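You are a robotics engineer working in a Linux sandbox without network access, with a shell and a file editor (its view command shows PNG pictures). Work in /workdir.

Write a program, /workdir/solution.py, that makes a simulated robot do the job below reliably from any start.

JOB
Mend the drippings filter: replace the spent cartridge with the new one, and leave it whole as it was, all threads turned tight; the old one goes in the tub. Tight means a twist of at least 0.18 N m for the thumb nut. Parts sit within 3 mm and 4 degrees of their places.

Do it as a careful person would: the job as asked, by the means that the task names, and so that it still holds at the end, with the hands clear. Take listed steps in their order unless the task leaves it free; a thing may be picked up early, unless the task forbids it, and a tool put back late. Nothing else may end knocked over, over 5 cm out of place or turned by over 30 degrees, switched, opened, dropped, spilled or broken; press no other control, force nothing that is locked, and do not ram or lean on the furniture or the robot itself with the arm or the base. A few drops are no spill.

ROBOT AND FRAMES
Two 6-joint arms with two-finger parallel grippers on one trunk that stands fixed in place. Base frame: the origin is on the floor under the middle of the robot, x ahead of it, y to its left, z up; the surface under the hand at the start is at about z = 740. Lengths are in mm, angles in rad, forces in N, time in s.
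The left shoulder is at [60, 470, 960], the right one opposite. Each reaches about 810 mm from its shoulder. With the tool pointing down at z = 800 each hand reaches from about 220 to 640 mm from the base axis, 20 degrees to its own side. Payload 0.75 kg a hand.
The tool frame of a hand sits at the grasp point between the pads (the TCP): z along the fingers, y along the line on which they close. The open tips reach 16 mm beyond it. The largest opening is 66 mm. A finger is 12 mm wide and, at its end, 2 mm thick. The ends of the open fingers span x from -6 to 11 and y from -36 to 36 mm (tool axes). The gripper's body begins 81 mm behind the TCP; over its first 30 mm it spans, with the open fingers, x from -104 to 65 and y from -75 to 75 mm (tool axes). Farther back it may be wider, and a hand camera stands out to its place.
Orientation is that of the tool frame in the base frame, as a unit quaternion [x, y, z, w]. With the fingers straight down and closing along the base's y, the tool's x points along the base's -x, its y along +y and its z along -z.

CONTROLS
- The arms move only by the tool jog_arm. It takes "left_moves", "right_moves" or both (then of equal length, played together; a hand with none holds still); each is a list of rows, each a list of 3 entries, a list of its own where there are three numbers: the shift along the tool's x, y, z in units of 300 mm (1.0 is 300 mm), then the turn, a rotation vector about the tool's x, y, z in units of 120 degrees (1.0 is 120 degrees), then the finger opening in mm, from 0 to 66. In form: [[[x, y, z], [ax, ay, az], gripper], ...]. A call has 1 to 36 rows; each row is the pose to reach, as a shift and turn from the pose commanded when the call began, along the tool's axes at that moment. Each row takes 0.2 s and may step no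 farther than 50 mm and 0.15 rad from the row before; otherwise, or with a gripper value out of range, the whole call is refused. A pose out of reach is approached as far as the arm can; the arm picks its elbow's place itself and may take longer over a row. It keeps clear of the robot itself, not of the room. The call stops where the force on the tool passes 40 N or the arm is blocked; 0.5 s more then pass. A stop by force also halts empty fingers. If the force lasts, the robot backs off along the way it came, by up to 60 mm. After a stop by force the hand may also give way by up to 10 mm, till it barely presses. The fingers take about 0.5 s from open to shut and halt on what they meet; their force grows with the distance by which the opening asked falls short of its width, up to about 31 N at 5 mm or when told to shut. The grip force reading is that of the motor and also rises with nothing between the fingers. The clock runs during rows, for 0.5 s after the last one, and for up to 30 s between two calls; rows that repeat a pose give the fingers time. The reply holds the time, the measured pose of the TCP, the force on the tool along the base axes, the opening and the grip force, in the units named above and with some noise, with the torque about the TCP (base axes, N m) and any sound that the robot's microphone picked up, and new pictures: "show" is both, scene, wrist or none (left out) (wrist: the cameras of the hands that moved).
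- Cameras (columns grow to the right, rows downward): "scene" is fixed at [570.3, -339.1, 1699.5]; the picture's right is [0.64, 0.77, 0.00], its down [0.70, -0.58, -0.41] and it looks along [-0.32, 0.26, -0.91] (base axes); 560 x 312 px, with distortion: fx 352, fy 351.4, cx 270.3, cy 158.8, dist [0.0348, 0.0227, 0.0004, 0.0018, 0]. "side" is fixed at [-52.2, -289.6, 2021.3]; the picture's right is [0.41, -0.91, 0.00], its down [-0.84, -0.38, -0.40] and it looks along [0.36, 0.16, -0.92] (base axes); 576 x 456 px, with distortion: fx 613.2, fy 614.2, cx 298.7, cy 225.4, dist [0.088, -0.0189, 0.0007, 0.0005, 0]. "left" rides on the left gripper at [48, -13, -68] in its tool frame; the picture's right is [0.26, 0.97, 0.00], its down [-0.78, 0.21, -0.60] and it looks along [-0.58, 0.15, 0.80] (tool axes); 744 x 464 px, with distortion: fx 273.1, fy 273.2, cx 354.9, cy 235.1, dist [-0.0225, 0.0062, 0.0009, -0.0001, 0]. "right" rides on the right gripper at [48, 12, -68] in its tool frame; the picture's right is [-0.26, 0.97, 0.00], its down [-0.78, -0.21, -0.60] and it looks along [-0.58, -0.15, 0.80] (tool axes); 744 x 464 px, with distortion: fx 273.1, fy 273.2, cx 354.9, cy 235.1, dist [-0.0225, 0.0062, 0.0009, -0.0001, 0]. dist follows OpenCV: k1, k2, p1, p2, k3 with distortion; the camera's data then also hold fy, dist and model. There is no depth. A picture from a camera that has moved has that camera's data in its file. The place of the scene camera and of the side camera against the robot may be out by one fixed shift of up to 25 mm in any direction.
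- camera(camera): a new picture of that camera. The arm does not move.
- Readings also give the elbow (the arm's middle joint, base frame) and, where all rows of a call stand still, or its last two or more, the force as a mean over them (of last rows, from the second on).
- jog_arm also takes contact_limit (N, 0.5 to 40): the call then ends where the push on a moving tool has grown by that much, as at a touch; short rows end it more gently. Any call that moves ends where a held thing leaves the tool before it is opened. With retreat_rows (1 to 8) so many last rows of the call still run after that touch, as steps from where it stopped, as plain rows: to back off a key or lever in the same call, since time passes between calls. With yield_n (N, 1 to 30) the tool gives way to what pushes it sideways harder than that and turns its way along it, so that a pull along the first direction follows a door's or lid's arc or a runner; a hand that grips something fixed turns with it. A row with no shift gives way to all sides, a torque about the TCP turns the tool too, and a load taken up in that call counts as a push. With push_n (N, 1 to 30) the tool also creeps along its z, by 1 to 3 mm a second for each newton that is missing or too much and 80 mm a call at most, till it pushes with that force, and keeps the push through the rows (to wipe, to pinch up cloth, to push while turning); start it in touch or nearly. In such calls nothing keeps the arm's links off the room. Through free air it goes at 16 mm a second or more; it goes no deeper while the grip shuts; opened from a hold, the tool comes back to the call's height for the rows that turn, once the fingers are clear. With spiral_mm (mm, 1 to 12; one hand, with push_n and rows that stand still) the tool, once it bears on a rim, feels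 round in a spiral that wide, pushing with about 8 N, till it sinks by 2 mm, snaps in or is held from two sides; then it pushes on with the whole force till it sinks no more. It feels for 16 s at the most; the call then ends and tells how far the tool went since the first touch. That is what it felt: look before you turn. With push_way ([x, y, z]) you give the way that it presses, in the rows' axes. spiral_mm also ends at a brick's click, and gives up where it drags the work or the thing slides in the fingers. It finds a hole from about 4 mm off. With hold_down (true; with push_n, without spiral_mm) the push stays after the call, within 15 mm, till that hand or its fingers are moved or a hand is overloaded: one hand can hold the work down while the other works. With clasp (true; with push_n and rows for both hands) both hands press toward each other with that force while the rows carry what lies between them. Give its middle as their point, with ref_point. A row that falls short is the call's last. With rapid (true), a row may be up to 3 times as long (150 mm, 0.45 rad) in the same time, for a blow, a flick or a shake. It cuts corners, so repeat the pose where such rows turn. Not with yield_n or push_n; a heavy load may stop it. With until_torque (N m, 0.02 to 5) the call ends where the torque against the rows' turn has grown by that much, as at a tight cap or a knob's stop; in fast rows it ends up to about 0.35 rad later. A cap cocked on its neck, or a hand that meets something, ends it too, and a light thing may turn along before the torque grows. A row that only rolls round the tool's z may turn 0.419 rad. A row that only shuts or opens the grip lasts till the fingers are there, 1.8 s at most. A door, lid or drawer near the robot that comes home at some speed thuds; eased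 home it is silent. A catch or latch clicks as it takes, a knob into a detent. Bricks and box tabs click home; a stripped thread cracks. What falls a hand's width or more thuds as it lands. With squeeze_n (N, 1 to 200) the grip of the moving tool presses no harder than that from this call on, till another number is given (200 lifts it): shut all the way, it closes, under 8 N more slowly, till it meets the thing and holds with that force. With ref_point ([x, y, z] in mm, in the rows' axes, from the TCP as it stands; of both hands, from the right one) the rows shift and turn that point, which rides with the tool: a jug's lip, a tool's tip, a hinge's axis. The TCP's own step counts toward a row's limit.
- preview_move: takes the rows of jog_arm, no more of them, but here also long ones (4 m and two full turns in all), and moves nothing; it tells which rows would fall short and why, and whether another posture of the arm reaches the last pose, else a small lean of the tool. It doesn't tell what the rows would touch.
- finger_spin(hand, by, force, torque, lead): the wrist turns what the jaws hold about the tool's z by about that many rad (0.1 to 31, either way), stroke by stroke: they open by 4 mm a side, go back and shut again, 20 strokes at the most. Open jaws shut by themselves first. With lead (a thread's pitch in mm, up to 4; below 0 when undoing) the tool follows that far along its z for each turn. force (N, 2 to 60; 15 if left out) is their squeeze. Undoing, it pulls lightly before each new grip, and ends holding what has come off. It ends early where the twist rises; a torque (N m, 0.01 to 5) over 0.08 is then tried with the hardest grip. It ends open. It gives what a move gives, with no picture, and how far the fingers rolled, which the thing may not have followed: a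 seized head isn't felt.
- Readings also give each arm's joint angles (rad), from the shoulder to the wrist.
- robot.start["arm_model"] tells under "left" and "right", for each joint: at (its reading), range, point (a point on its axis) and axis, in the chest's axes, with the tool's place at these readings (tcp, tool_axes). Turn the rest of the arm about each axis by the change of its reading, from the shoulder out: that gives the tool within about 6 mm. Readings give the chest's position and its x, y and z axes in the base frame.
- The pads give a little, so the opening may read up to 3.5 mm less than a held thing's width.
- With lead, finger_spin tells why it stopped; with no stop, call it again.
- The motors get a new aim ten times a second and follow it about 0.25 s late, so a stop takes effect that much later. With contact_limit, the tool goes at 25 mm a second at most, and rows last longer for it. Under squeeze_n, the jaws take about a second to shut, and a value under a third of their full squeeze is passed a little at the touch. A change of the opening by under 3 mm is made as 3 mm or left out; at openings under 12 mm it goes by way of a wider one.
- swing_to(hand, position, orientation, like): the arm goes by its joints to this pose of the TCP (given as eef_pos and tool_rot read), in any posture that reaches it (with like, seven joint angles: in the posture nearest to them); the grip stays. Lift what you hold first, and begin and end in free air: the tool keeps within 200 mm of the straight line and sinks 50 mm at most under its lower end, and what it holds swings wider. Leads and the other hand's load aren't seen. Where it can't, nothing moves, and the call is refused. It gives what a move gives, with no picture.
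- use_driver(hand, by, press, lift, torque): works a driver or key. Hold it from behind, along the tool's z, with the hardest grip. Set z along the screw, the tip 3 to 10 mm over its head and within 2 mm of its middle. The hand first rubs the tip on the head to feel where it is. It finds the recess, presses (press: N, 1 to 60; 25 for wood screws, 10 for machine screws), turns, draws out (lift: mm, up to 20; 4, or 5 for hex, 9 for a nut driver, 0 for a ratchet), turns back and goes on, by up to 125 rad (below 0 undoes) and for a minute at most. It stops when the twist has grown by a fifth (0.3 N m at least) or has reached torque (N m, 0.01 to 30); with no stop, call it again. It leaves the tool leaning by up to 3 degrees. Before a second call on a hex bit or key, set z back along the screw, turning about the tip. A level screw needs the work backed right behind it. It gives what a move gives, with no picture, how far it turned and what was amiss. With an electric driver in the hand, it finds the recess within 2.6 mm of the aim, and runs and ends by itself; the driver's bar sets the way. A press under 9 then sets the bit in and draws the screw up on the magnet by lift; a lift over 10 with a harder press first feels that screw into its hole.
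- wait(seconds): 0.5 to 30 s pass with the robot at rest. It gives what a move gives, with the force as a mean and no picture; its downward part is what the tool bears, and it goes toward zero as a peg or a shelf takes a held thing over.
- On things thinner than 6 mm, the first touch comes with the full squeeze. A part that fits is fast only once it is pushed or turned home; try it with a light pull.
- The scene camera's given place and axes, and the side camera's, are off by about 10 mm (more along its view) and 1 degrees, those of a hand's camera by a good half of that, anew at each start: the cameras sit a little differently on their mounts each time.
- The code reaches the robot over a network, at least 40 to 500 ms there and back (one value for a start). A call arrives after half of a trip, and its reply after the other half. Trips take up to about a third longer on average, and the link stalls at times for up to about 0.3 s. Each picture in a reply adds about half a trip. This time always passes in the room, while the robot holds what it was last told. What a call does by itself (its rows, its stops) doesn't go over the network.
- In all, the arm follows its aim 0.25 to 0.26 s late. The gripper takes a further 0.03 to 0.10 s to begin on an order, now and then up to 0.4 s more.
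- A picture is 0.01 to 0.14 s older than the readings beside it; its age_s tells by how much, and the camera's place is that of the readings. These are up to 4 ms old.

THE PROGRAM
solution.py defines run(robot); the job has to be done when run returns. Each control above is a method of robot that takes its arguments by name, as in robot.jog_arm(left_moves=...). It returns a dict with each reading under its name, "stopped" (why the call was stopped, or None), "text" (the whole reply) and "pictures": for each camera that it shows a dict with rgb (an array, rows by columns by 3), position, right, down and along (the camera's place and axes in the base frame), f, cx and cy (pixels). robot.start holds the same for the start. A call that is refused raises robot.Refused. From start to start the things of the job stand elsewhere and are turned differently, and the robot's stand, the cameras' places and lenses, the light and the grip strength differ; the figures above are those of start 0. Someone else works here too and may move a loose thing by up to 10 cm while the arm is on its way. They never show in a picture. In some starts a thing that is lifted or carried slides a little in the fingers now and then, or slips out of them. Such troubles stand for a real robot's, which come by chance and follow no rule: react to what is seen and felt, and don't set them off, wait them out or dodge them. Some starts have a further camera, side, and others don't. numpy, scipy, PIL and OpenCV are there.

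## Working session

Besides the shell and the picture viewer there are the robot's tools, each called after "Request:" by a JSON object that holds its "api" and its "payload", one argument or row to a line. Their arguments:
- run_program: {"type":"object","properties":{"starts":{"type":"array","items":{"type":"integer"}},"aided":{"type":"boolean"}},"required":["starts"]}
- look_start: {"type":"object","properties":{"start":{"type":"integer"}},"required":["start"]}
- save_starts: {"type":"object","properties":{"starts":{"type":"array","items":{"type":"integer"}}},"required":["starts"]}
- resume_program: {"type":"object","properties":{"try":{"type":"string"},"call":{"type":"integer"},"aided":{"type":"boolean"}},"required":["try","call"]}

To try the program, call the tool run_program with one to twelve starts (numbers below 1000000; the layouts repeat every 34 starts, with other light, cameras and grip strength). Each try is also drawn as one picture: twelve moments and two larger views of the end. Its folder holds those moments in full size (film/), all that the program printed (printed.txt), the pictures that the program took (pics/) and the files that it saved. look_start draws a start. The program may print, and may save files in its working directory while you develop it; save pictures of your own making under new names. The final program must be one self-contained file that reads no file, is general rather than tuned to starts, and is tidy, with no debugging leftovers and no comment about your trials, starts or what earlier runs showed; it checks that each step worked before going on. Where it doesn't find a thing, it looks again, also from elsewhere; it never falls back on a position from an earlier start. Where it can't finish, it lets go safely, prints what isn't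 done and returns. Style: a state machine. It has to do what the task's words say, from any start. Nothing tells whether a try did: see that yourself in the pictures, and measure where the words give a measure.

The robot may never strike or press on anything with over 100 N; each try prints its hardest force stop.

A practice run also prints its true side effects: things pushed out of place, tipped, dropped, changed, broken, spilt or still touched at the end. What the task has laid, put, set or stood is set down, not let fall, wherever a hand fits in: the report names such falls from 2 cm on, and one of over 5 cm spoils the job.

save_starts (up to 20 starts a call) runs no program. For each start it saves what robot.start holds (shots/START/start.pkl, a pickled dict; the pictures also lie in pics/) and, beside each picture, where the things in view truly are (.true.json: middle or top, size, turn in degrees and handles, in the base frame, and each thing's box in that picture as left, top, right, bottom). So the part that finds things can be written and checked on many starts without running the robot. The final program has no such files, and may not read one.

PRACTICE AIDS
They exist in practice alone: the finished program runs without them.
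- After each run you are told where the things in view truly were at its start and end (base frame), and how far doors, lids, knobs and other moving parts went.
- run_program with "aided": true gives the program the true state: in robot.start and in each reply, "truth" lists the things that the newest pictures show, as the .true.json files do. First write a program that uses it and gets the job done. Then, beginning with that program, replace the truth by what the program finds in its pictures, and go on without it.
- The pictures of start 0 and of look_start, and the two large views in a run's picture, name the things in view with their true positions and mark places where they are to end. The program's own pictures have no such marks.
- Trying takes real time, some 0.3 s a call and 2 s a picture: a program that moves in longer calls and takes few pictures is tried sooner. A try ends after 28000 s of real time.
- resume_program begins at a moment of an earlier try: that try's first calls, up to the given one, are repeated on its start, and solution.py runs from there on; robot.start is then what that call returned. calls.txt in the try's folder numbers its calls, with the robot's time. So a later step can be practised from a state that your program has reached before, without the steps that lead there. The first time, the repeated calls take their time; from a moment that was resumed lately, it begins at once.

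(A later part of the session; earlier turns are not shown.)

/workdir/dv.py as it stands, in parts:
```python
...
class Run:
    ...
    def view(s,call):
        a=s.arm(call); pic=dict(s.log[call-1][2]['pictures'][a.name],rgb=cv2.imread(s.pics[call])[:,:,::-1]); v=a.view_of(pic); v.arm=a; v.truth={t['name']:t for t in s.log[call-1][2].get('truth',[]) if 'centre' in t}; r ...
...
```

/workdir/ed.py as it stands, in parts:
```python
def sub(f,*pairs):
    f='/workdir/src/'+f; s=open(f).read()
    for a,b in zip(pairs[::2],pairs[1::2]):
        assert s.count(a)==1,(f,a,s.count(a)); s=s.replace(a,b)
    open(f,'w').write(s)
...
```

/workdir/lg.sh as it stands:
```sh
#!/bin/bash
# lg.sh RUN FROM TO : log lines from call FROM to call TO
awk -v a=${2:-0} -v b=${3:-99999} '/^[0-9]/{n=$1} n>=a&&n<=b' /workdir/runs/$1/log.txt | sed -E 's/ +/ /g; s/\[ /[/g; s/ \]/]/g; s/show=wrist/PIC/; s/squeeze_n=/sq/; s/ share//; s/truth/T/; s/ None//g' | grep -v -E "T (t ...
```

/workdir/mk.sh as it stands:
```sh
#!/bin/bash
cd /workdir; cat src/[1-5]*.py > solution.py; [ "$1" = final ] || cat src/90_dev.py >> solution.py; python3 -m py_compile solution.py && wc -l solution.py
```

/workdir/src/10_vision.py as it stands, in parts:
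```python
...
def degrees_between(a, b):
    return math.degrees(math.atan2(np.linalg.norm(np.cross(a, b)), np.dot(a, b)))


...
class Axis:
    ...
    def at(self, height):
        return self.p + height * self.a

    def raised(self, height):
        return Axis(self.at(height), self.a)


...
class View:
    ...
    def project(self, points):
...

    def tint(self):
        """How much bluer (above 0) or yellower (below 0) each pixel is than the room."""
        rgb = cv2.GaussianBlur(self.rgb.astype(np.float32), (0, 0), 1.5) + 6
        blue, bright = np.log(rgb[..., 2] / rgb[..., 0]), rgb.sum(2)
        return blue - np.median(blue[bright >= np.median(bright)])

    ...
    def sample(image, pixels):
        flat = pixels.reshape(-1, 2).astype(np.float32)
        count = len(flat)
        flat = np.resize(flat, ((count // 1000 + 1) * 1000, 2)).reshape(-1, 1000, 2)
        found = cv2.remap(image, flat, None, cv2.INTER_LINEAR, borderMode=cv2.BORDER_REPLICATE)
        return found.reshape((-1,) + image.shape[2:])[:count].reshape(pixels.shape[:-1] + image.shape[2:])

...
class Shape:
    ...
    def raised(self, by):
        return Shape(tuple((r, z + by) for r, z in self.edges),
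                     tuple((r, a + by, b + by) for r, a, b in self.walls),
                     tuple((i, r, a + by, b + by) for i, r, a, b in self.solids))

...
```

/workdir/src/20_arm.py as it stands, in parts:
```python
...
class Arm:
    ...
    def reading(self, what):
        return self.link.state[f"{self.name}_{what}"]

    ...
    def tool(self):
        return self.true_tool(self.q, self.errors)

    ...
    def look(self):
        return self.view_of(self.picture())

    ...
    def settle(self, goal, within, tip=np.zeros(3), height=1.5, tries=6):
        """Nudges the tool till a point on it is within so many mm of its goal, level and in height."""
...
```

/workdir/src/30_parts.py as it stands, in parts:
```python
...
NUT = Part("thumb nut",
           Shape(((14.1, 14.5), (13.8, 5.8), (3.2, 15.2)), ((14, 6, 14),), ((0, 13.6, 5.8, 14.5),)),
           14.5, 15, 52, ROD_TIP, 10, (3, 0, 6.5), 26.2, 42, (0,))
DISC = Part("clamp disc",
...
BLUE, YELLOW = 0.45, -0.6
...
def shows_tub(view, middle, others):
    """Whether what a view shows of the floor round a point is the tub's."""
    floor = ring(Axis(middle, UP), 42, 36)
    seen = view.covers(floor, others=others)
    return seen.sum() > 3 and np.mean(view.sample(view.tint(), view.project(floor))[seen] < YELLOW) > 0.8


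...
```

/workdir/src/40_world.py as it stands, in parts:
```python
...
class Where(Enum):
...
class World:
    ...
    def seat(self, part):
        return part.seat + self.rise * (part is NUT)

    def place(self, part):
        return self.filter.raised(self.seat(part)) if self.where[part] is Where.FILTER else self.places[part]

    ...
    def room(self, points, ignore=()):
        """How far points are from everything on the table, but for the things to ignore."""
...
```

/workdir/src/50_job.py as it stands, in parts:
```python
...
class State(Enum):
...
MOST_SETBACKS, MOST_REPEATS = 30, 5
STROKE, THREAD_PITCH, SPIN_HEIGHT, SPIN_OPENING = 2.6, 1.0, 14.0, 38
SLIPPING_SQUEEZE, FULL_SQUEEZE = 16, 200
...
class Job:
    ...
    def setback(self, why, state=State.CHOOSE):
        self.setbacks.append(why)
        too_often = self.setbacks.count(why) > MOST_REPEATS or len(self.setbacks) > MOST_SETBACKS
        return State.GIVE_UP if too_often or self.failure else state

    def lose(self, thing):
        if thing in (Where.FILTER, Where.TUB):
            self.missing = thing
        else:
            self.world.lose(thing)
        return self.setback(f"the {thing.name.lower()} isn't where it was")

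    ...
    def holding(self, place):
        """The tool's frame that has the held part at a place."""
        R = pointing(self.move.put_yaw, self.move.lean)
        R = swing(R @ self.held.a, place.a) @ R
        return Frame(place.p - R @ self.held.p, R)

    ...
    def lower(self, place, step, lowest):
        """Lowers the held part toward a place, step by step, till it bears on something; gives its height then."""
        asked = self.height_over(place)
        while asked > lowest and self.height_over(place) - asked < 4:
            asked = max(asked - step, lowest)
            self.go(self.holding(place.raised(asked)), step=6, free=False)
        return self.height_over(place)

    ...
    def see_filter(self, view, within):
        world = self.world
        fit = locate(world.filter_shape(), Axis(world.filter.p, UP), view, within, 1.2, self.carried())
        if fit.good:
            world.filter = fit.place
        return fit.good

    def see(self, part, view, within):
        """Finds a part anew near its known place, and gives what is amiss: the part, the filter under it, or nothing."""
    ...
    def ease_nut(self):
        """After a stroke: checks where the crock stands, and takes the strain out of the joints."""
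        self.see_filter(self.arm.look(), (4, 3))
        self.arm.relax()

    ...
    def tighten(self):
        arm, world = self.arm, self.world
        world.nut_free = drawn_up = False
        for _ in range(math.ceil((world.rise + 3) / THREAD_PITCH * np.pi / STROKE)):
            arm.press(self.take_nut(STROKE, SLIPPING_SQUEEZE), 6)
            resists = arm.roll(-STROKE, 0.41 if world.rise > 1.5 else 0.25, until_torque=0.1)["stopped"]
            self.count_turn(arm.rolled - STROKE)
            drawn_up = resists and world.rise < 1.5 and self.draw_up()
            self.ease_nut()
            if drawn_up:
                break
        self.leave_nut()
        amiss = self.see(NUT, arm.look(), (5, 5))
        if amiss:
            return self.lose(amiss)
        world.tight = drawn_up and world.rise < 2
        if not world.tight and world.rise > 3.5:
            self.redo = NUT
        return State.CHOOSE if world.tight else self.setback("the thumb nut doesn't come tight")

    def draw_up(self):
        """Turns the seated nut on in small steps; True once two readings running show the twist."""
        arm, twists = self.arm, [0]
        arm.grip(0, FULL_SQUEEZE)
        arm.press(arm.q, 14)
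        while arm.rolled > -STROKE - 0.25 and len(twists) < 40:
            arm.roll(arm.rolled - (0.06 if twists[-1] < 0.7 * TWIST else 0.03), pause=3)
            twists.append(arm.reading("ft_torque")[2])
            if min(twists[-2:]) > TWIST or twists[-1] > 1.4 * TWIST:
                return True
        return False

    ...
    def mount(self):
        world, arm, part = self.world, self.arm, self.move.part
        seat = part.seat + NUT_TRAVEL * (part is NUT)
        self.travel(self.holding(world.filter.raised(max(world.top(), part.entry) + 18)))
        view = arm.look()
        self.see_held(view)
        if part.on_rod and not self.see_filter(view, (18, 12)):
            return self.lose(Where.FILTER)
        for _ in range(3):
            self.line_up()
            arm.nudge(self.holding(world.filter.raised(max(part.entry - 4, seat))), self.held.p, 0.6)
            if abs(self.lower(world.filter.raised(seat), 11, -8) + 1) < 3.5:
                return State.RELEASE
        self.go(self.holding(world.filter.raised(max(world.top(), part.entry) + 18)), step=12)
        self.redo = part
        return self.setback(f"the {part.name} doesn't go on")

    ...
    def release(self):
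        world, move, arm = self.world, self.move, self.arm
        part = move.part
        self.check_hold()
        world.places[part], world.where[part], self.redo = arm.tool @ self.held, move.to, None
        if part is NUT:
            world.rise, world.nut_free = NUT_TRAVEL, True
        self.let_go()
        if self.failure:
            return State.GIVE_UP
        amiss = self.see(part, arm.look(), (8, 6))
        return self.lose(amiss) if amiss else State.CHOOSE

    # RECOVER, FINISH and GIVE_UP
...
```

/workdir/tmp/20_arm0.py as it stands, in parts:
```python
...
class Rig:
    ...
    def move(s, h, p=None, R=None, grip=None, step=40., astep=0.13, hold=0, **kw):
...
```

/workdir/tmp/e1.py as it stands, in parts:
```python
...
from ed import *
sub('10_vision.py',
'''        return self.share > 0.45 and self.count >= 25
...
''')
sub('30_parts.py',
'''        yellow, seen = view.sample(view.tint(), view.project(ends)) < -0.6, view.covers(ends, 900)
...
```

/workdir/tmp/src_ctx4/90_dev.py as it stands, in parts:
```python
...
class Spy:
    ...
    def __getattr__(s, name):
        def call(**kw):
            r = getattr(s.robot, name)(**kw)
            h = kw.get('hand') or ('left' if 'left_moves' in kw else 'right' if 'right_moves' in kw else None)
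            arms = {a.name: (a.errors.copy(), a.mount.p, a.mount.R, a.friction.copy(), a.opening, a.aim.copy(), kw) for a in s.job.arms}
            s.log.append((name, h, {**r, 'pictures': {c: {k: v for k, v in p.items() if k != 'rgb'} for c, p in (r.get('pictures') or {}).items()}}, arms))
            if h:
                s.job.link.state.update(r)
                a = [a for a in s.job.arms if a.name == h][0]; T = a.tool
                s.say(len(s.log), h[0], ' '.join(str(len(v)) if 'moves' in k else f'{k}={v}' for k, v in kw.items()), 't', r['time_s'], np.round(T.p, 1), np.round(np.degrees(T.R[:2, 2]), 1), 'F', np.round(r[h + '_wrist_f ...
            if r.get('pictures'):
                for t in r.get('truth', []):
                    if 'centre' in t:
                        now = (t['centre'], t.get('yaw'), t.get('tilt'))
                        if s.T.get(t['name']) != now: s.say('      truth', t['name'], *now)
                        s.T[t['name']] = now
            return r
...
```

```bash
cd /workdir && sed -i 's/ None\/\/g/ None\/\/g; s\/head pan.*\/\//' lg.sh && ./lg.sh 025_start0 432 490 125 | grep -v "sq200"
```

```text
432 l 1 t 744.6 [377.4 95.4 932.2] [-0.2 0.1] F [-2 2 -8] Tz -0.03 roll 1.03 gap 2.7 
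433 l 1 t 745.6 [379. 93.3 932.9] [0.2 -0.5] F [5 -6 0] Tz 0.04 roll 1.00 gap 2.7 
434 l 1 t 746.5 [379.2 94. 932.8] [0.4 -0.3] F [-7 7 -7] Tz 0.06 roll 0.97 gap 2.7 
435 l 1 PIC t 747.4 [379.3 93.9 933.] [0.4 -0.3] F [-5 6 -6] Tz 0.04 roll 0.97 gap 2.7 
 T hopper sleeve [392.0, 44.0, 885.0] -116.0 0
 fit see_held 0.74/163 [380.6 41.2 830.5] [0.3 -0.4] moved [-0. 0.1 0.] 
 fit see_filter 0.68/132 [381. 41.1 827.] [-0.4 -0.2] moved [0. -0.3 1.] 
436 l 1 t 748.8 [381. 93. 926.6] [0.4 -0.1] F [-1 2 2] Tz -0.03 roll 0.97 gap 2.7 
437 l 3 t 750.1 [379.8 94. 922.4] [1.4 -0.9] F [11 -12 5] Tz -0.03 roll 0.98 gap 2.9 
== RELEASE hopper sleeve rise 0.9
438 l 1 t 751.1 [379.6 94.1 922.5] [1.4 -0.9] F [-3 4 -4] Tz -0.13 roll 0.98 gap 2.9 
440 l 4 t 753.9 [379.3 94.9 967.2] [1.6 -1.1] F [0 0 -6] Tz 0.02 roll 1.00 gap 31.9 
441 l 1 PIC t 754.8 [379.5 94.7 967.7] [1.6 -1.1] F [0 -3 -7] Tz 0.0 roll 1.00 gap 31.9 
 T hopper sleeve [393.0, 43.0, 875.0] -115.0 0
 fit see_filter 0.67/347 [380.8 41.2 828.4] [0.9 -0.2] moved [-0.2 0.1 1.3] 
 fit see 0.85/246 [381.7 41.4 820.] [0.3 -0.4] moved [1. 0.1 -0.1] 
== CHOOSE rise 0.9
== APPROACH strainer basket left 0 yaw -36 -53 FILTER [382. 41. 905.] rise 0.9
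442 l 12 t 758.6 [386.3 38.5 980.5] [-0.7 0.] F [-14 19 -7] Tz 0.08 roll -0.00 gap 37.8 
443 l 1 PIC t 759.5 [386.2 38.4 980.6] [-0.7 0.] F [-13 18 -6] Tz 0.05 roll -0.00 gap 37.8 
 fit see_filter 0.72/488 [380.7 42.7 828.2] [0.7 -0.7] moved [-0.1 1.5 -0.1] 
444 l 19 t 764.5 [365.4 244.4 805.1] [-0.3 0.1] F [2 -3 5] Tz -0.02 roll -0.01 gap 37.8 
445 l 1 PIC t 765.5 [365.1 244.6 804.6] [-0.4 0.1] F [2 -2 5] Tz -0.03 roll -0.01 gap 37.8 
 fit see 0.83/393 [361.4 246.7 739.] [0.3 -0.1] moved [-0.1 -0.3 -0.5] 
446 l 3 t 767.5 [364.4 245.1 779.1] [-0.2 -0.] F [3 -1 4] Tz 0.01 roll -0.00 gap 37.8 
447 l 1 PIC t 768.4 [364.1 245.2 778.8] [-0.2 0.] F [2 -1 4] Tz -0.03 roll -0.00 gap 37.8 
 fit see 0.76/372 [361.5 246.5 739.3] [0.3 -0.2] moved [0.1 -0.2 0.3] 
== GRASP strainer basket rise 0.9
448 l 3 t 770.1 [365.4 244.3 764.8] [-0.2 -0.] F [-6 6 5] Tz -0.02 roll -0.00 gap 37.8 
449 l 1 t 771.1 [365.3 244.4 764.9] [-0.2 0.] F [0 0 -2] Tz -0.04 roll -0.00 gap 37.8 
450 l 1 t 772.0 [364.1 245.1 764.4] [-0.6 0.3] F [-3 2 4] Tz 0.02 roll -0.00 gap 37.8 
452 l 4 t 774.9 [363. 245.4 789.6] [-0.8 0.2] F [0 -1 -10] Tz -0.02 roll -0.01 gap 13.0 
453 l 1 PIC t 775.8 [362.9 245.5 790.] [-0.9 0.3] F [0 -1 -9] Tz -0.04 roll -0.01 gap 13.0 
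 T strainer basket [370.0, 250.0, 780.0] -95.0 0
 fit see_held 0.77/294 [360.8 247. 765.1] [0.2 0.] moved [0.1 0.6 0.2] 
== MOUNT strainer basket rise 0.9
454 l 20 t 781.0 [384.4 38.4 973.] [-1.2 1.3] F [2 -3 5] Tz -0.01 roll 0.00 gap 13.0 
455 l 1 PIC t 781.9 [384.4 38.3 972.6] [-1.2 1.3] F [3 -2 3] Tz 0.0 roll 0.00 gap 13.0 
 T strainer basket [394.0, 43.0, 962.0] -112.0 1
 fit see_held 0.75/294 [382.8 40.7 947.6] [0.5 -0.7] moved [0. -0. -0.] 
456 l 3 t 783.6 [382.9 39.3 957.6] [-1.5 1.5] F [16 -22 3] Tz 0.0 roll -0.00 gap 13.0 
457 l 1 t 784.5 [383.6 38.7 958.] [-1.2 1.1] F [11 -14 0] Tz 0.01 roll -0.00 gap 13.0 
458 l 1 PIC t 785.5 [383.7 38.8 958.3] [-1.2 1.] F [10 -13 -1] Tz 0.02 roll 0.00 gap 13.0 
 T strainer basket [393.0, 43.0, 947.0] -112.0 1
 fit see_held 0.75/294 [382.1 41. 933.4] [0.5 -0.5] moved [0. -0. 0.] 
459 l 1 t 786.8 [383.5 38.6 950.5] [-1.7 1.8] F [-14 18 -7] Tz 0.03 roll -0.01 gap 13.0 
460 l 3 t 788.1 [383.2 39.4 937.4] [-1.4 1.5] F [16 -21 1] Tz -0.01 roll -0.00 gap 13.0 
461 l 3 t 789.5 [383.4 39.1 929.5] [-1.1 1.1] F [15 -20 3] Tz -0.05 roll -0.00 gap 13.0 
462 l 3 t 790.8 [383.5 39. 929.] [-0.8 0.7] F [8 -10 18] Tz -0.05 roll -0.00 gap 13.0 
== RELEASE strainer basket rise 0.9
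463 l 1 t 791.8 [383.3 39.2 929.1] [-0.8 0.6] F [12 -17 5] Tz 0.03 roll -0.00 gap 13.0 
465 l 4 t 794.6 [382.5 41.7 969.8] [-0.8 0.8] F [-13 17 -6] Tz -0.02 roll -0.00 gap 38.0 
466 l 1 PIC t 795.6 [382.7 41.4 970.4] [-0.8 0.7] F [-12 16 -6] Tz 0.0 roll -0.00 gap 38.0 
 T strainer basket [393.0, 44.0, 918.0] -112.0 0
 fit see_filter 0.76/252 [381.8 42.2 827.2] [0. -0.3] moved [1.1 -0.5 -1.] 
 fit see 0.79/398 [381.9 41.8 903.7] [0. -0.3] moved [0. 0. -0.] 
== CHOOSE rise 0.9
== APPROACH filter lid left 15 yaw -14 -53 FILTER [382. 42. 924.] rise 0.9
467 l 7 t 798.4 [381.3 40.2 996.1] [8.7 -11.5] F [12 -17 3] Tz -0.02 roll 0.00 gap 56.1 
468 l 1 PIC t 799.3 [381.2 40.2 996.1] [8.7 -11.6] F [12 -16 4] Tz 0.03 roll 0.00 gap 56.1 
 fit see_filter 0.77/237 [380.9 42.2 826.9] [0.2 -0.1] moved [-0.9 0. -0.3] 
469 l 16 t 803.7 [557.6 343. 820.8] [14.4 -3.5] F [2 -2 5] Tz -0.03 roll -0.00 gap 56.1 
470 l 1 PIC t 804.6 [557.4 343.1 820.5] [14.4 -3.6] F [2 -1 4] Tz -0.01 roll -0.00 gap 56.1 
 fit see 0.81/182 [555.2 343.4 738.1] [-0. -0.1] moved [-0. -0.2 -0.1] 
471 l 3 t 806.8 [556.6 343.3 794.2] [14.4 -3.6] F [3 0 5] Tz 0.01 roll -0.00 gap 56.1 
472 l 1 PIC t 807.7 [556.5 343.4 793.8] [14.4 -3.6] F [2 0 5] Tz -0.02 roll -0.00 gap 56.1 
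 fit see 0.76/186 [555.6 343.3 737.9] [-0.2 -0.2] moved [0.3 -0.1 -0.2] 
== GRASP filter lid rise 0.9
473 l 3 t 809.4 [556.5 342.3 777.2] [14.4 -3.6] F [1 1 4] Tz 0.02 roll 0.00 gap 56.1 
475 l 4 t 812.2 [556. 342.8 799.] [14.1 -3.3] F [0 1 -10] Tz 0.04 roll 0.01 gap 28.8 
476 l 1 PIC t 813.2 [556.5 342.8 799.5] [14.2 -3.3] F [0 1 -10] Tz 0.05 roll 0.01 gap 28.8 
 T filter lid [564.0, 347.0, 782.0] -73.0 0
 fit see_held 0.73/148 [554.9 343.3 760.3] [0.1 -0.2] moved [0.2 -0.2 -0.2] 
== MOUNT filter lid rise 0.9
477 l 19 t 818.0 [382.7 38.3 987.] [8.9 -11.6] F [2 -2 3] Tz 0.01 roll 0.01 gap 28.8 
478 l 1 PIC t 819.0 [382.2 38.8 984.9] [8.8 -11.4] F [1 0 3] Tz 0.02 roll 0.01 gap 28.8 
 T filter lid [393.0, 41.0, 966.0] -111.0 1
 fit see_held 0.70/147 [381.1 40.2 945.7] [0.2 -0.2] moved [-0. -0. 0.] 
479 l 1 t 820.3 [382.2 39.1 976.1] [8.7 -11.6] F [10 -14 1] Tz 0.0 roll 0.00 gap 28.8 
480 l 1 t 821.3 [381.9 41.8 975.2] [8.6 -10.9] F [-6 8 -6] Tz -0.04 roll 0.01 gap 28.8 
481 l 1 t 822.2 [382.5 40.9 976.1] [8.8 -11.1] F [-4 7 -5] Tz 0.0 roll 0.04 gap 28.8 
482 l 1 PIC t 823.1 [382.7 40.8 976.4] [8.9 -11.2] F [-4 7 -4] Tz 0.0 roll 0.04 gap 28.8 
 T filter lid [393.0, 43.0, 957.0] -110.0 1
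 fit see_held 0.71/149 [381.3 42.1 937.2] [0.5 -0.2] moved [-0. -0. 0.] 
483 l 1 t 824.4 [383.4 39.8 965.8] [8.3 -10.4] F [-10 13 -4] Tz 0.03 roll 0.04 gap 28.8 
484 l 3 t 825.8 [383.2 39.8 964.1] [9.4 -12.2] F [9 -15 6] Tz 0.13 roll 0.01 gap 28.8 
== RELEASE filter lid rise 0.9
485 l 1 t 826.7 [383.2 40. 964.] [9.4 -12.2] F [0 0 -2] Tz -0.01 roll 0.00 gap 28.8 
487 l 4 t 829.6 [384.9 39.8 1006.8] [9.7 -12.2] F [1 0 -6] Tz 0.05 roll 0.00 gap 55.9 
488 l 1 PIC t 830.5 [385. 39.5 1007.5] [9.8 -12.3] F [0 -1 -7] Tz 0.01 roll 0.00 gap 55.9 
 T strainer basket [394.0, 43.0, 918.0] -111.0 0
 T filter lid [394.0, 42.0, 945.0] -111.0 0
 fit see_filter 0.76/150 [382.1 41.8 828.1] [0.1 -0.3] moved [1.1 -0.4 1.2] 
 fit see 0.78/183 [382.3 41.4 925.] [0.1 -0.1] moved [0.1 -0. -0.1] 
== CHOOSE rise 0.9
== FINISH filter lid rise 0.9
489 l 18 t 835.2 [238.7 379.5 1090.6] [0. -0.1] F [7 -6 5] Tz 0.0 roll 0.21 gap 65.7 
== cpu 56.94
```

```bash
cd /workdir && cat > tmp/e3.py <<'EOF'
import sys; sys.path.insert(0,'/workdir')
from ed import *
sub('10_vision.py','''    def tint(self):
        """How much bluer (above 0) or yellower (below 0) each pixel is than the room."""''',
'''    def tint(self, neutral=50):
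        """How much bluer (above 0) or yellower (below 0) each pixel is than a percentile of the bright ones."""''',
'''np.median(blue[bright >= np.median(bright)])''','''np.percentile(blue[bright >= np.median(bright)], neutral)''')
sub('30_parts.py','view.sample(view.tint(), view.project(floor))[seen] < YELLOW)','view.sample(view.tint(80), view.project(floor))[seen] < YELLOW / 2)',
'10, (3, 0, 6.5), 26.2, 42','10, (3, 0, 9), 26.8, 42')
sub('50_job.py','2.6, 1.0, 14.0, 38','2.6, 1.0, 19.5, 38',
'self.see_filter(self.arm.look(), (4, 3))','self.see_filter(self.arm.look(), (8, 3))',
'amiss = self.see(NUT, arm.look(), (5, 5))','amiss = self.see(NUT, arm.look(), (8, 5))',
'''        while arm.rolled > -STROKE - 0.25 and len(twists) < 40:
''','''        while arm.rolled > -STROKE - 0.25 and len(twists) < 40:
''',
'''            twists.append(arm.reading("ft_torque")[2])
''','''            twists.append(arm.reading("ft_torque")[2])
            if arm.tool.p[2] < self.world.filter.p[2] + NUT.seat + SPIN_HEIGHT - 6:
                break
''',
'''            if abs(self.lower(world.filter.raised(seat), 11, -8) + 1) < 3.5:
                return State.RELEASE
''','''            height = self.lower(world.filter.raised(seat), 11, -8)
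            if -4.5 < height < min(4.5, 0.55 * (part.entry - seat)):
                if not part.on_rod:
                    arm.settle(self.holding(world.filter.raised(seat + height + 1)), 0.6, self.held.p, 1.2)
                return State.RELEASE
''',
'''        amiss = self.see(part, arm.look(), (8, 6))
        return self.lose(amiss) if amiss else State.CHOOSE
''','''        aimed = world.place(part)
        amiss = self.see(part, arm.look(), (8, 6))
        if amiss:
            return self.lose(amiss)
        why = f"the {part.name} doesn't sit true"
        if move.to is Where.FILTER and not self.sits_true(part, aimed, 2.2 + 0.5 * self.setbacks.count(why)):
            self.redo = part
            return self.setback(why)
        return State.CHOOSE

    def sits_true(self, part, aimed, within):
        """Whether a part that has been put on is seen on the filter's axis, upright and down on its seat."""
        seen = self.world.places[part]
        off = seen.at(part.height) - (self.world.place(part) if part.on_rod else aimed).at(part.height)
        return math.hypot(*off[:2]) < within and abs(off[2]) < within + 1 and degrees_between(seen.a, aimed.a) < within + 1
''')
sub('90_dev.py',"'chest', 'time',","'chest', 'time', 'head',")
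EOF
python3 tmp/e3.py && ./mk.sh
```

```text
1777 solution.py
```

Request:
{"api": "run_program", "payload": {
  "starts": [1,2,3,4,6,8,9,10],
  "aided": true
}}

```text
start 1: the program ran to its end; ended at 520 s after 292 calls; force stops 0; side effects: none; picture: runs/026_start1/film.png
truly, at the start (base frame, mm): drippings crock middle [489.0, 89.0, 816.0], turned -152.0 degrees; new cartridge middle [317.0, -32.0, 757.0], turned -129.0 degrees; hopper sleeve middle [489.0, 89.0, 875.0], turned -152.0 degrees; strainer basket middle [489.0, 89.0, 918.0], turned -152.0 degrees; filter lid middle [489.0, 89.0, 945.0], turned -152.0 degrees; scrap top [467.0, -313.0, 744.0], turned -110.0 degrees; kit label middle [397.0, 600.0, 815.0], turned -90.0 degrees; green box right inner wall middle [354.0, 758.0, 741.0], turned to 0.0 degrees (shut 90.0, open 0.0); label feeder middle [423.0, 600.0, 777.0], turned -90.0 degrees; green box right wall top middle [354.0, 793.0, 741.0], turned to 0.0 degrees (shut 90.0, open 0.0); green box right outer wall middle [354.0, 829.0, 741.0], turned to 0.0 degrees (shut 90.0, open 0.0); green box right front ear middle [256.0, 835.0, 741.0], turned to -0.0 degrees (shut 90.0, open 0.0); green box right back ear middle [452.0, 835.0, 741.0], turned to 0.0 degrees (shut 90.0, open 0.0); green box middle [354.0, 970.0, 741.0], turned -90.0 degrees; green box front wall middle [255.0, 970.0, 741.0], turned to 0.0 degrees (shut 90.0, open 0.0); green box right lid wing middle [552.0, 849.0, 741.0], turned to 0.0 degrees (shut 90.0, open 0.0)
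truly, at the end (base frame, mm): drippings crock middle [489.0, 89.0, 816.0], turned -152.0 degrees; red seal disc middle [489.0, 89.0, 831.0], turned -152.0 degrees; new cartridge middle [489.0, 88.0, 851.0], turned -104.0 degrees; clamp disc middle [577.0, 372.0, 757.0], turned -134.0 degrees; hopper sleeve middle [411.0, 240.0, 795.0], turned 153.0 degrees; strainer basket middle [316.0, 106.0, 754.0], turned 159.0 degrees; filter lid middle [557.0, 334.0, 759.0], turned -126.0 degrees; thumb nut middle [439.0, 412.0, 747.0], turned 40.0 degrees; spent cartridge middle [469.0, -315.0, 761.0], turned -114.0 degrees; scrap top [470.0, -313.0, 744.0], turned -110.0 degrees; tub middle [470.0, -313.0, 760.0], turned -110.0 degrees; label feeder middle [423.0, 600.0, 777.0], turned -90.0 degrees
truly, parts that move: green box right inner wall turns from 90 (shut) to 0 (open) degrees: 0 at the start, 0 to 0 on the way, 0 at the end; green box right wall top turns from 90 (shut) to 0 (open) degrees: 0 at the start, 0 to 0 on the way, 0 at the end; green box right outer wall turns from 90 (shut) to 0 (open) degrees: 0 at the start, 0 to 0 on the way, 0 at the end; green box right front ear turns from 90 (shut) to 0 (open) degrees: -0 at the start, -0 to -0 on the way, -0 at the end; green box right back ear turns from 90 (shut) to 0 (open) degrees: 0 at the start, 0 to 0 on the way, 0 at the end; green box front wall turns from 90 (shut) to 0 (open) degrees: 0 at the start, 0 to 0 on the way, 0 at the end; green box right lid wing turns from 90 (shut) to 0 (open) degrees: 0 at the start, 0 to 0 on the way, 0 at the end
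setback at call 279 MOUNT stopped in row 7 (left hand): the held thing left the tool; the commanded pose is now the measured one
setback at call 288 CHOOSE the clamp disc is out of reach
Given up, as the clamp disc is out of reach. Not done: the clamp disc isn't on the filter; the thumb nut isn't on the filter; the hopper sleeve isn't on the filter; the strainer basket isn't on the filter; the filter lid isn't on the filter; the thumb nut isn't tight.

start 2: the program ran to its end; ended at 1052 s after 611 calls; force stops 0; side effects: none; picture: runs/026_start2/film.png
truly, at the start (base frame, mm): drippings crock middle [357.0, 52.0, 816.0], turned -141.0 degrees; new cartridge middle [338.0, -135.0, 757.0], turned -139.0 degrees; hopper sleeve middle [357.0, 52.0, 875.0], turned -141.0 degrees; strainer basket middle [357.0, 52.0, 918.0], turned -141.0 degrees; filter lid middle [357.0, 52.0, 945.0], turned -141.0 degrees; scrap top [383.0, -277.0, 744.0], turned -102.0 degrees; tub middle [383.0, -277.0, 760.0], turned -102.0 degrees; drippings filter leaflet middle [603.0, -66.0, 873.0], turned -87.0 degrees
truly, at the end (base frame, mm): drippings crock middle [346.0, 59.0, 816.0], turned -151.0 degrees; new cartridge middle [347.0, 59.0, 851.0], turned 179.0 degrees; hopper sleeve middle [347.0, 58.0, 875.0], turned -143.0 degrees; strainer basket middle [348.0, 59.0, 918.0], turned -69.0 degrees; filter lid middle [347.0, 59.0, 945.0], turned -140.0 degrees; spent cartridge middle [377.0, -276.0, 761.0], turned -100.0 degrees; scrap top [384.0, -276.0, 744.0], turned -102.0 degrees; tub middle [384.0, -276.0, 760.0], turned -102.0 degrees
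truly, parts that move: green box right lid wing turns from 90 (shut) to 0 (open) degrees: 0 at the start, 0 to 0 on the way, 0 at the end
setback at call 446 TIGHTEN the thumb nut doesn't come tight
setback at call 553 APPROACH the strainer basket isn't where it was
The new cartridge is in, the filter is whole and tight, and the spent one is in the tub.

start 3: the program ran to its end; ended at 941 s after 642 calls; force stops 2, the hardest at 40 N; side effects: none; picture: runs/026_start3/film.png
truly, at the start (base frame, mm): drippings crock middle [412.0, 47.0, 816.0], turned -82.0 degrees; new cartridge middle [379.0, -171.0, 757.0], turned -40.0 degrees; hopper sleeve middle [412.0, 47.0, 875.0], turned -82.0 degrees; strainer basket middle [412.0, 47.0, 918.0], turned -82.0 degrees; filter lid middle [412.0, 47.0, 945.0], turned -82.0 degrees; scrap top [358.0, -333.0, 744.0], turned -125.0 degrees; kit label middle [347.0, 650.0, 815.0], turned -90.0 degrees; label feeder middle [373.0, 650.0, 777.0], turned -90.0 degrees; green box right inner wall middle [304.0, 808.0, 741.0], turned to 0.0 degrees (shut 90.0, open 0.0); green box right wall top middle [304.0, 843.0, 741.0], turned to 0.0 degrees (shut 90.0, open 0.0); green box right outer wall middle [304.0, 879.0, 741.0], turned to 0.0 degrees (shut 90.0, open 0.0); green box right back ear middle [401.0, 885.0, 741.0], turned to 0.0 degrees (shut 90.0, open 0.0); green box right front ear middle [206.0, 885.0, 741.0], turned to -0.0 degrees (shut 90.0, open 0.0); tub middle [358.0, -333.0, 760.0], turned -125.0 degrees; green box right lid wing middle [501.0, 899.0, 741.0], turned to 0.0 degrees (shut 90.0, open 0.0)
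truly, at the end (base frame, mm): drippings crock middle [426.0, 68.0, 816.0], turned -82.0 degrees; new cartridge middle [427.0, 69.0, 851.0], turned 41.0 degrees; hopper sleeve middle [427.0, 69.0, 875.0], turned -84.0 degrees; strainer basket middle [427.0, 69.0, 918.0], turned -82.0 degrees; filter lid middle [428.0, 70.0, 945.0], turned -82.0 degrees; spent cartridge middle [351.0, -325.0, 761.0], turned 178.0 degrees; scrap top [359.0, -333.0, 744.0], turned -125.0 degrees; tub middle [359.0, -333.0, 760.0], turned -125.0 degrees; kit label middle [347.0, 650.0, 815.0], turned -90.0 degrees; label feeder middle [373.0, 650.0, 777.0], turned -90.0 degrees
truly, parts that move: green box right inner wall turns from 90 (shut) to 0 (open) degrees: 0 at the start, 0 to 0 on the way, 0 at the end; green box right wall top turns from 90 (shut) to 0 (open) degrees: 0 at the start, 0 to 0 on the way, 0 at the end; green box right outer wall turns from 90 (shut) to 0 (open) degrees: 0 at the start, 0 to 0 on the way, 0 at the end; green box right back ear turns from 90 (shut) to 0 (open) degrees: 0 at the start, 0 to 0 on the way, 0 at the end; green box right front ear turns from 90 (shut) to 0 (open) degrees: -0 at the start, -0 to -0 on the way, -0 at the end; green box right lid wing turns from 90 (shut) to 0 (open) degrees: 0 at the start, 0 to 0 on the way, 0 at the end
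setback at call 489 TIGHTEN the filter isn't where it was
setback at call 491 SEARCH stopped in row 1 (left hand): the arm was blocked (hand on something outside); the commanded pose is now the measured one
setback at call 495 SEARCH stopped in row 3 (left hand): the force on the tool passed its limit at 40 N (the readings are from after the stop); the commanded pose is now the measured one
setback at call 499 SEARCH stopped in row 3 (left hand): the force on the tool passed its limit at 40 N (the readings are from after the stop); the commanded pose is now the measured one
The new cartridge is in, the filter is whole and tight, and the spent one is in the tub.

start 4: the program ran to its end; ended at 1109 s after 594 calls; force stops 0; side effects: none; picture: runs/026_start4/film.png
truly, at the start (base frame, mm): drippings crock middle [300.0, -41.0, 816.0], turned -119.0 degrees; new cartridge middle [480.0, 60.0, 757.0], turned 137.0 degrees; hopper sleeve middle [300.0, -41.0, 875.0], turned -119.0 degrees; strainer basket middle [300.0, -41.0, 918.0], turned -119.0 degrees; filter lid middle [300.0, -41.0, 945.0], turned -119.0 degrees; scrap top [353.0, -284.0, 744.0], turned -82.0 degrees; tub middle [353.0, -284.0, 760.0], turned -82.0 degrees
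truly, at the end (base frame, mm): drippings crock middle [299.0, -43.0, 816.0], turned -120.0 degrees; red seal disc middle [299.0, -44.0, 831.0], turned -120.0 degrees; new cartridge middle [299.0, -44.0, 851.0], turned 115.0 degrees; clamp disc middle [299.0, -44.0, 874.0], turned -115.0 degrees; hopper sleeve middle [299.0, -44.0, 875.0], turned -118.0 degrees; strainer basket middle [299.0, -44.0, 918.0], turned -120.0 degrees; filter lid middle [298.0, -44.0, 945.0], turned -119.0 degrees; spent cartridge middle [352.0, -284.0, 761.0], turned -147.0 degrees; scrap top [355.0, -283.0, 744.0], turned -82.0 degrees; tub middle [355.0, -283.0, 760.0], turned -82.0 degrees; kit label middle [347.0, 650.0, 815.0], turned -90.0 degrees; label feeder middle [373.0, 650.0, 777.0], turned -90.0 degrees
setback at call 493 RELEASE the hopper sleeve doesn't sit true
The new cartridge is in, the filter is whole and tight, and the spent one is in the tub.

start 6: the program ran to its end; ended at 1153 s after 649 calls; force stops 0; side effects: none; picture: runs/026_start6/film.png
truly, at the start (base frame, mm): drippings crock middle [431.0, 64.0, 816.0], turned -51.0 degrees; new cartridge middle [378.0, -136.0, 757.0], turned 132.0 degrees; hopper sleeve middle [431.0, 64.0, 875.0], turned -51.0 degrees; strainer basket middle [431.0, 64.0, 918.0], turned -51.0 degrees; filter lid middle [431.0, 64.0, 945.0], turned -51.0 degrees; scrap top [525.0, -317.0, 744.0], turned -99.0 degrees
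truly, at the end (base frame, mm): drippings crock middle [417.0, 51.0, 816.0], turned -42.0 degrees; new cartridge middle [418.0, 52.0, 851.0], turned 79.0 degrees; hopper sleeve middle [416.0, 52.0, 875.0], turned -59.0 degrees; strainer basket middle [416.0, 52.0, 918.0], turned -54.0 degrees; filter lid middle [416.0, 52.0, 945.0], turned -98.0 degrees; spent cartridge middle [519.0, -317.0, 761.0], turned -17.0 degrees; scrap top [526.0, -316.0, 744.0], turned -99.0 degrees; kit label middle [447.0, 650.0, 815.0], turned -90.0 degrees
setback at call 422 TIGHTEN the fingers missed the thumb nut
setback at call 436 TIGHTEN the fingers missed the thumb nut
setback at call 529 TIGHTEN the thumb nut doesn't come tight
setback at call 608 APPROACH the filter lid isn't where it was
The new cartridge is in, the filter is whole and tight, and the spent one is in the tub.

start 8: the program ran to its end; ended at 987 s after 639 calls; force stops 1, the hardest at 40 N; side effects: none; picture: runs/026_start8/film.png
truly, at the start (base frame, mm): drippings crock middle [360.0, -16.0, 816.0], turned -89.0 degrees; new cartridge middle [485.0, 145.0, 757.0], turned -167.0 degrees; hopper sleeve middle [360.0, -16.0, 875.0], turned -89.0 degrees; strainer basket middle [360.0, -16.0, 918.0], turned -89.0 degrees; filter lid middle [360.0, -16.0, 945.0], turned -89.0 degrees; scrap top [403.0, -223.0, 744.0], turned -19.0 degrees; tub middle [403.0, -223.0, 760.0], turned -19.0 degrees
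truly, at the end (base frame, mm): drippings crock middle [352.0, -18.0, 816.0], turned -84.0 degrees; new cartridge middle [353.0, -18.0, 851.0], turned -163.0 degrees; hopper sleeve middle [352.0, -19.0, 875.0], turned -83.0 degrees; strainer basket middle [352.0, -18.0, 918.0], turned -90.0 degrees; filter lid middle [351.0, -18.0, 945.0], turned -89.0 degrees; spent cartridge middle [401.0, -223.0, 761.0], turned -110.0 degrees; scrap top [405.0, -221.0, 744.0], turned -19.0 degrees; tub middle [405.0, -221.0, 760.0], turned -19.0 degrees
setback at call 201 SET_DOWN stopped in row 3 (right hand): the force on the tool passed its limit at 40 N (the readings are from after the stop); the commanded pose is now the measured one
setback at call 486 TIGHTEN the thumb nut doesn't come tight
The new cartridge is in, the filter is whole and tight, and the spent one is in the tub.

start 9: the program ran to its end; ended at 1124 s after 722 calls; force stops 0; side effects: none; picture: runs/026_start9/film.png
truly, at the start (base frame, mm): drippings crock middle [444.0, 151.0, 816.0], turned -44.0 degrees; new cartridge middle [473.0, -40.0, 757.0], turned -134.0 degrees; hopper sleeve middle [444.0, 151.0, 875.0], turned -44.0 degrees; strainer basket middle [444.0, 151.0, 918.0], turned -44.0 degrees; filter lid middle [444.0, 151.0, 945.0], turned -44.0 degrees; scrap top [517.0, -208.0, 744.0], turned -5.0 degrees; kit label middle [397.0, 650.0, 815.0], turned -90.0 degrees; green box right inner wall middle [354.0, 808.0, 741.0], turned to 0.0 degrees (shut 90.0, open 0.0); label feeder middle [423.0, 650.0, 777.0], turned -90.0 degrees; green box right wall top middle [354.0, 843.0, 741.0], turned to 0.0 degrees (shut 90.0, open 0.0); green box right front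 ear middle [256.0, 885.0, 741.0], turned to -0.0 degrees (shut 90.0, open 0.0); green box right outer wall middle [354.0, 879.0, 741.0], turned to 0.0 degrees (shut 90.0, open 0.0); green box right back ear middle [451.0, 885.0, 741.0], turned to 0.0 degrees (shut 90.0, open 0.0); green box front wall middle [255.0, 1020.0, 741.0], turned to 0.0 degrees (shut 90.0, open 0.0); green box middle [354.0, 1020.0, 741.0], turned -90.0 degrees; tub middle [517.0, -208.0, 760.0], turned -5.0 degrees
truly, at the end (base frame, mm): drippings crock middle [453.0, 165.0, 816.0], turned -62.0 degrees; new cartridge middle [453.0, 164.0, 851.0], turned -82.0 degrees; hopper sleeve middle [452.0, 165.0, 875.0], turned -44.0 degrees; strainer basket middle [452.0, 165.0, 918.0], turned -47.0 degrees; filter lid middle [453.0, 165.0, 945.0], turned -41.0 degrees; spent cartridge middle [512.0, -213.0, 761.0], turned -46.0 degrees; scrap top [517.0, -208.0, 744.0], turned -5.0 degrees; kit label middle [397.0, 650.0, 815.0], turned -90.0 degrees; label feeder middle [423.0, 650.0, 777.0], turned -90.0 degrees
truly, parts that move: green box right inner wall turns from 90 (shut) to 0 (open) degrees: 0 at the start, 0 to 0 on the way, 0 at the end; green box right wall top turns from 90 (shut) to 0 (open) degrees: 0 at the start, 0 to 0 on the way, 0 at the end; green box right front ear turns from 90 (shut) to 0 (open) degrees: -0 at the start, -0 to -0 on the way, -0 at the end; green box right outer wall turns from 90 (shut) to 0 (open) degrees: 0 at the start, 0 to 0 on the way, 0 at the end; green box right back ear turns from 90 (shut) to 0 (open) degrees: 0 at the start, 0 to 0 on the way, 0 at the end; green box front wall turns from 90 (shut) to 0 (open) degrees: 0 at the start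, 0 to 0 on the way, 0 at the end; green box right lid wing turns from 90 (shut) to 0 (open) degrees: 0 at the start, 0 to 0 on the way, 0 at the end
setback at call 235 APPROACH the spent cartridge isn't where it was
setback at call 521 TIGHTEN the filter isn't where it was
setback at call 610 RELEASE the hopper sleeve doesn't sit true
The new cartridge is in, the filter is whole and tight, and the spent one is in the tub.

start 10: the program ran to its end; ended at 868 s after 498 calls; force stops 0; side effects: none; picture: runs/026_start10/film.png
truly, at the start (base frame, mm): drippings crock middle [419.0, 157.0, 816.0], turned -45.0 degrees; new cartridge middle [425.0, -111.0, 757.0], turned 65.0 degrees; hopper sleeve middle [419.0, 157.0, 875.0], turned -45.0 degrees; strainer basket middle [419.0, 157.0, 918.0], turned -45.0 degrees; filter lid middle [419.0, 157.0, 945.0], turned -45.0 degrees; scrap top [351.0, -293.0, 744.0], turned -88.0 degrees; tub middle [351.0, -293.0, 760.0], turned -88.0 degrees
truly, at the end (base frame, mm): drippings crock middle [419.0, 157.0, 816.0], turned -45.0 degrees; new cartridge middle [419.0, 156.0, 851.0], turned 99.0 degrees; hopper sleeve middle [418.0, 156.0, 875.0], turned -48.0 degrees; strainer basket middle [419.0, 157.0, 918.0], turned -48.0 degrees; filter lid middle [419.0, 157.0, 945.0], turned -45.0 degrees; spent cartridge middle [355.0, -286.0, 761.0], turned -143.0 degrees; scrap top [354.0, -287.0, 744.0], turned -89.0 degrees; tub middle [354.0, -287.0, 760.0], turned -89.0 degrees
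The new cartridge is in, the filter is whole and tight, and the spent one is in the tub.
```

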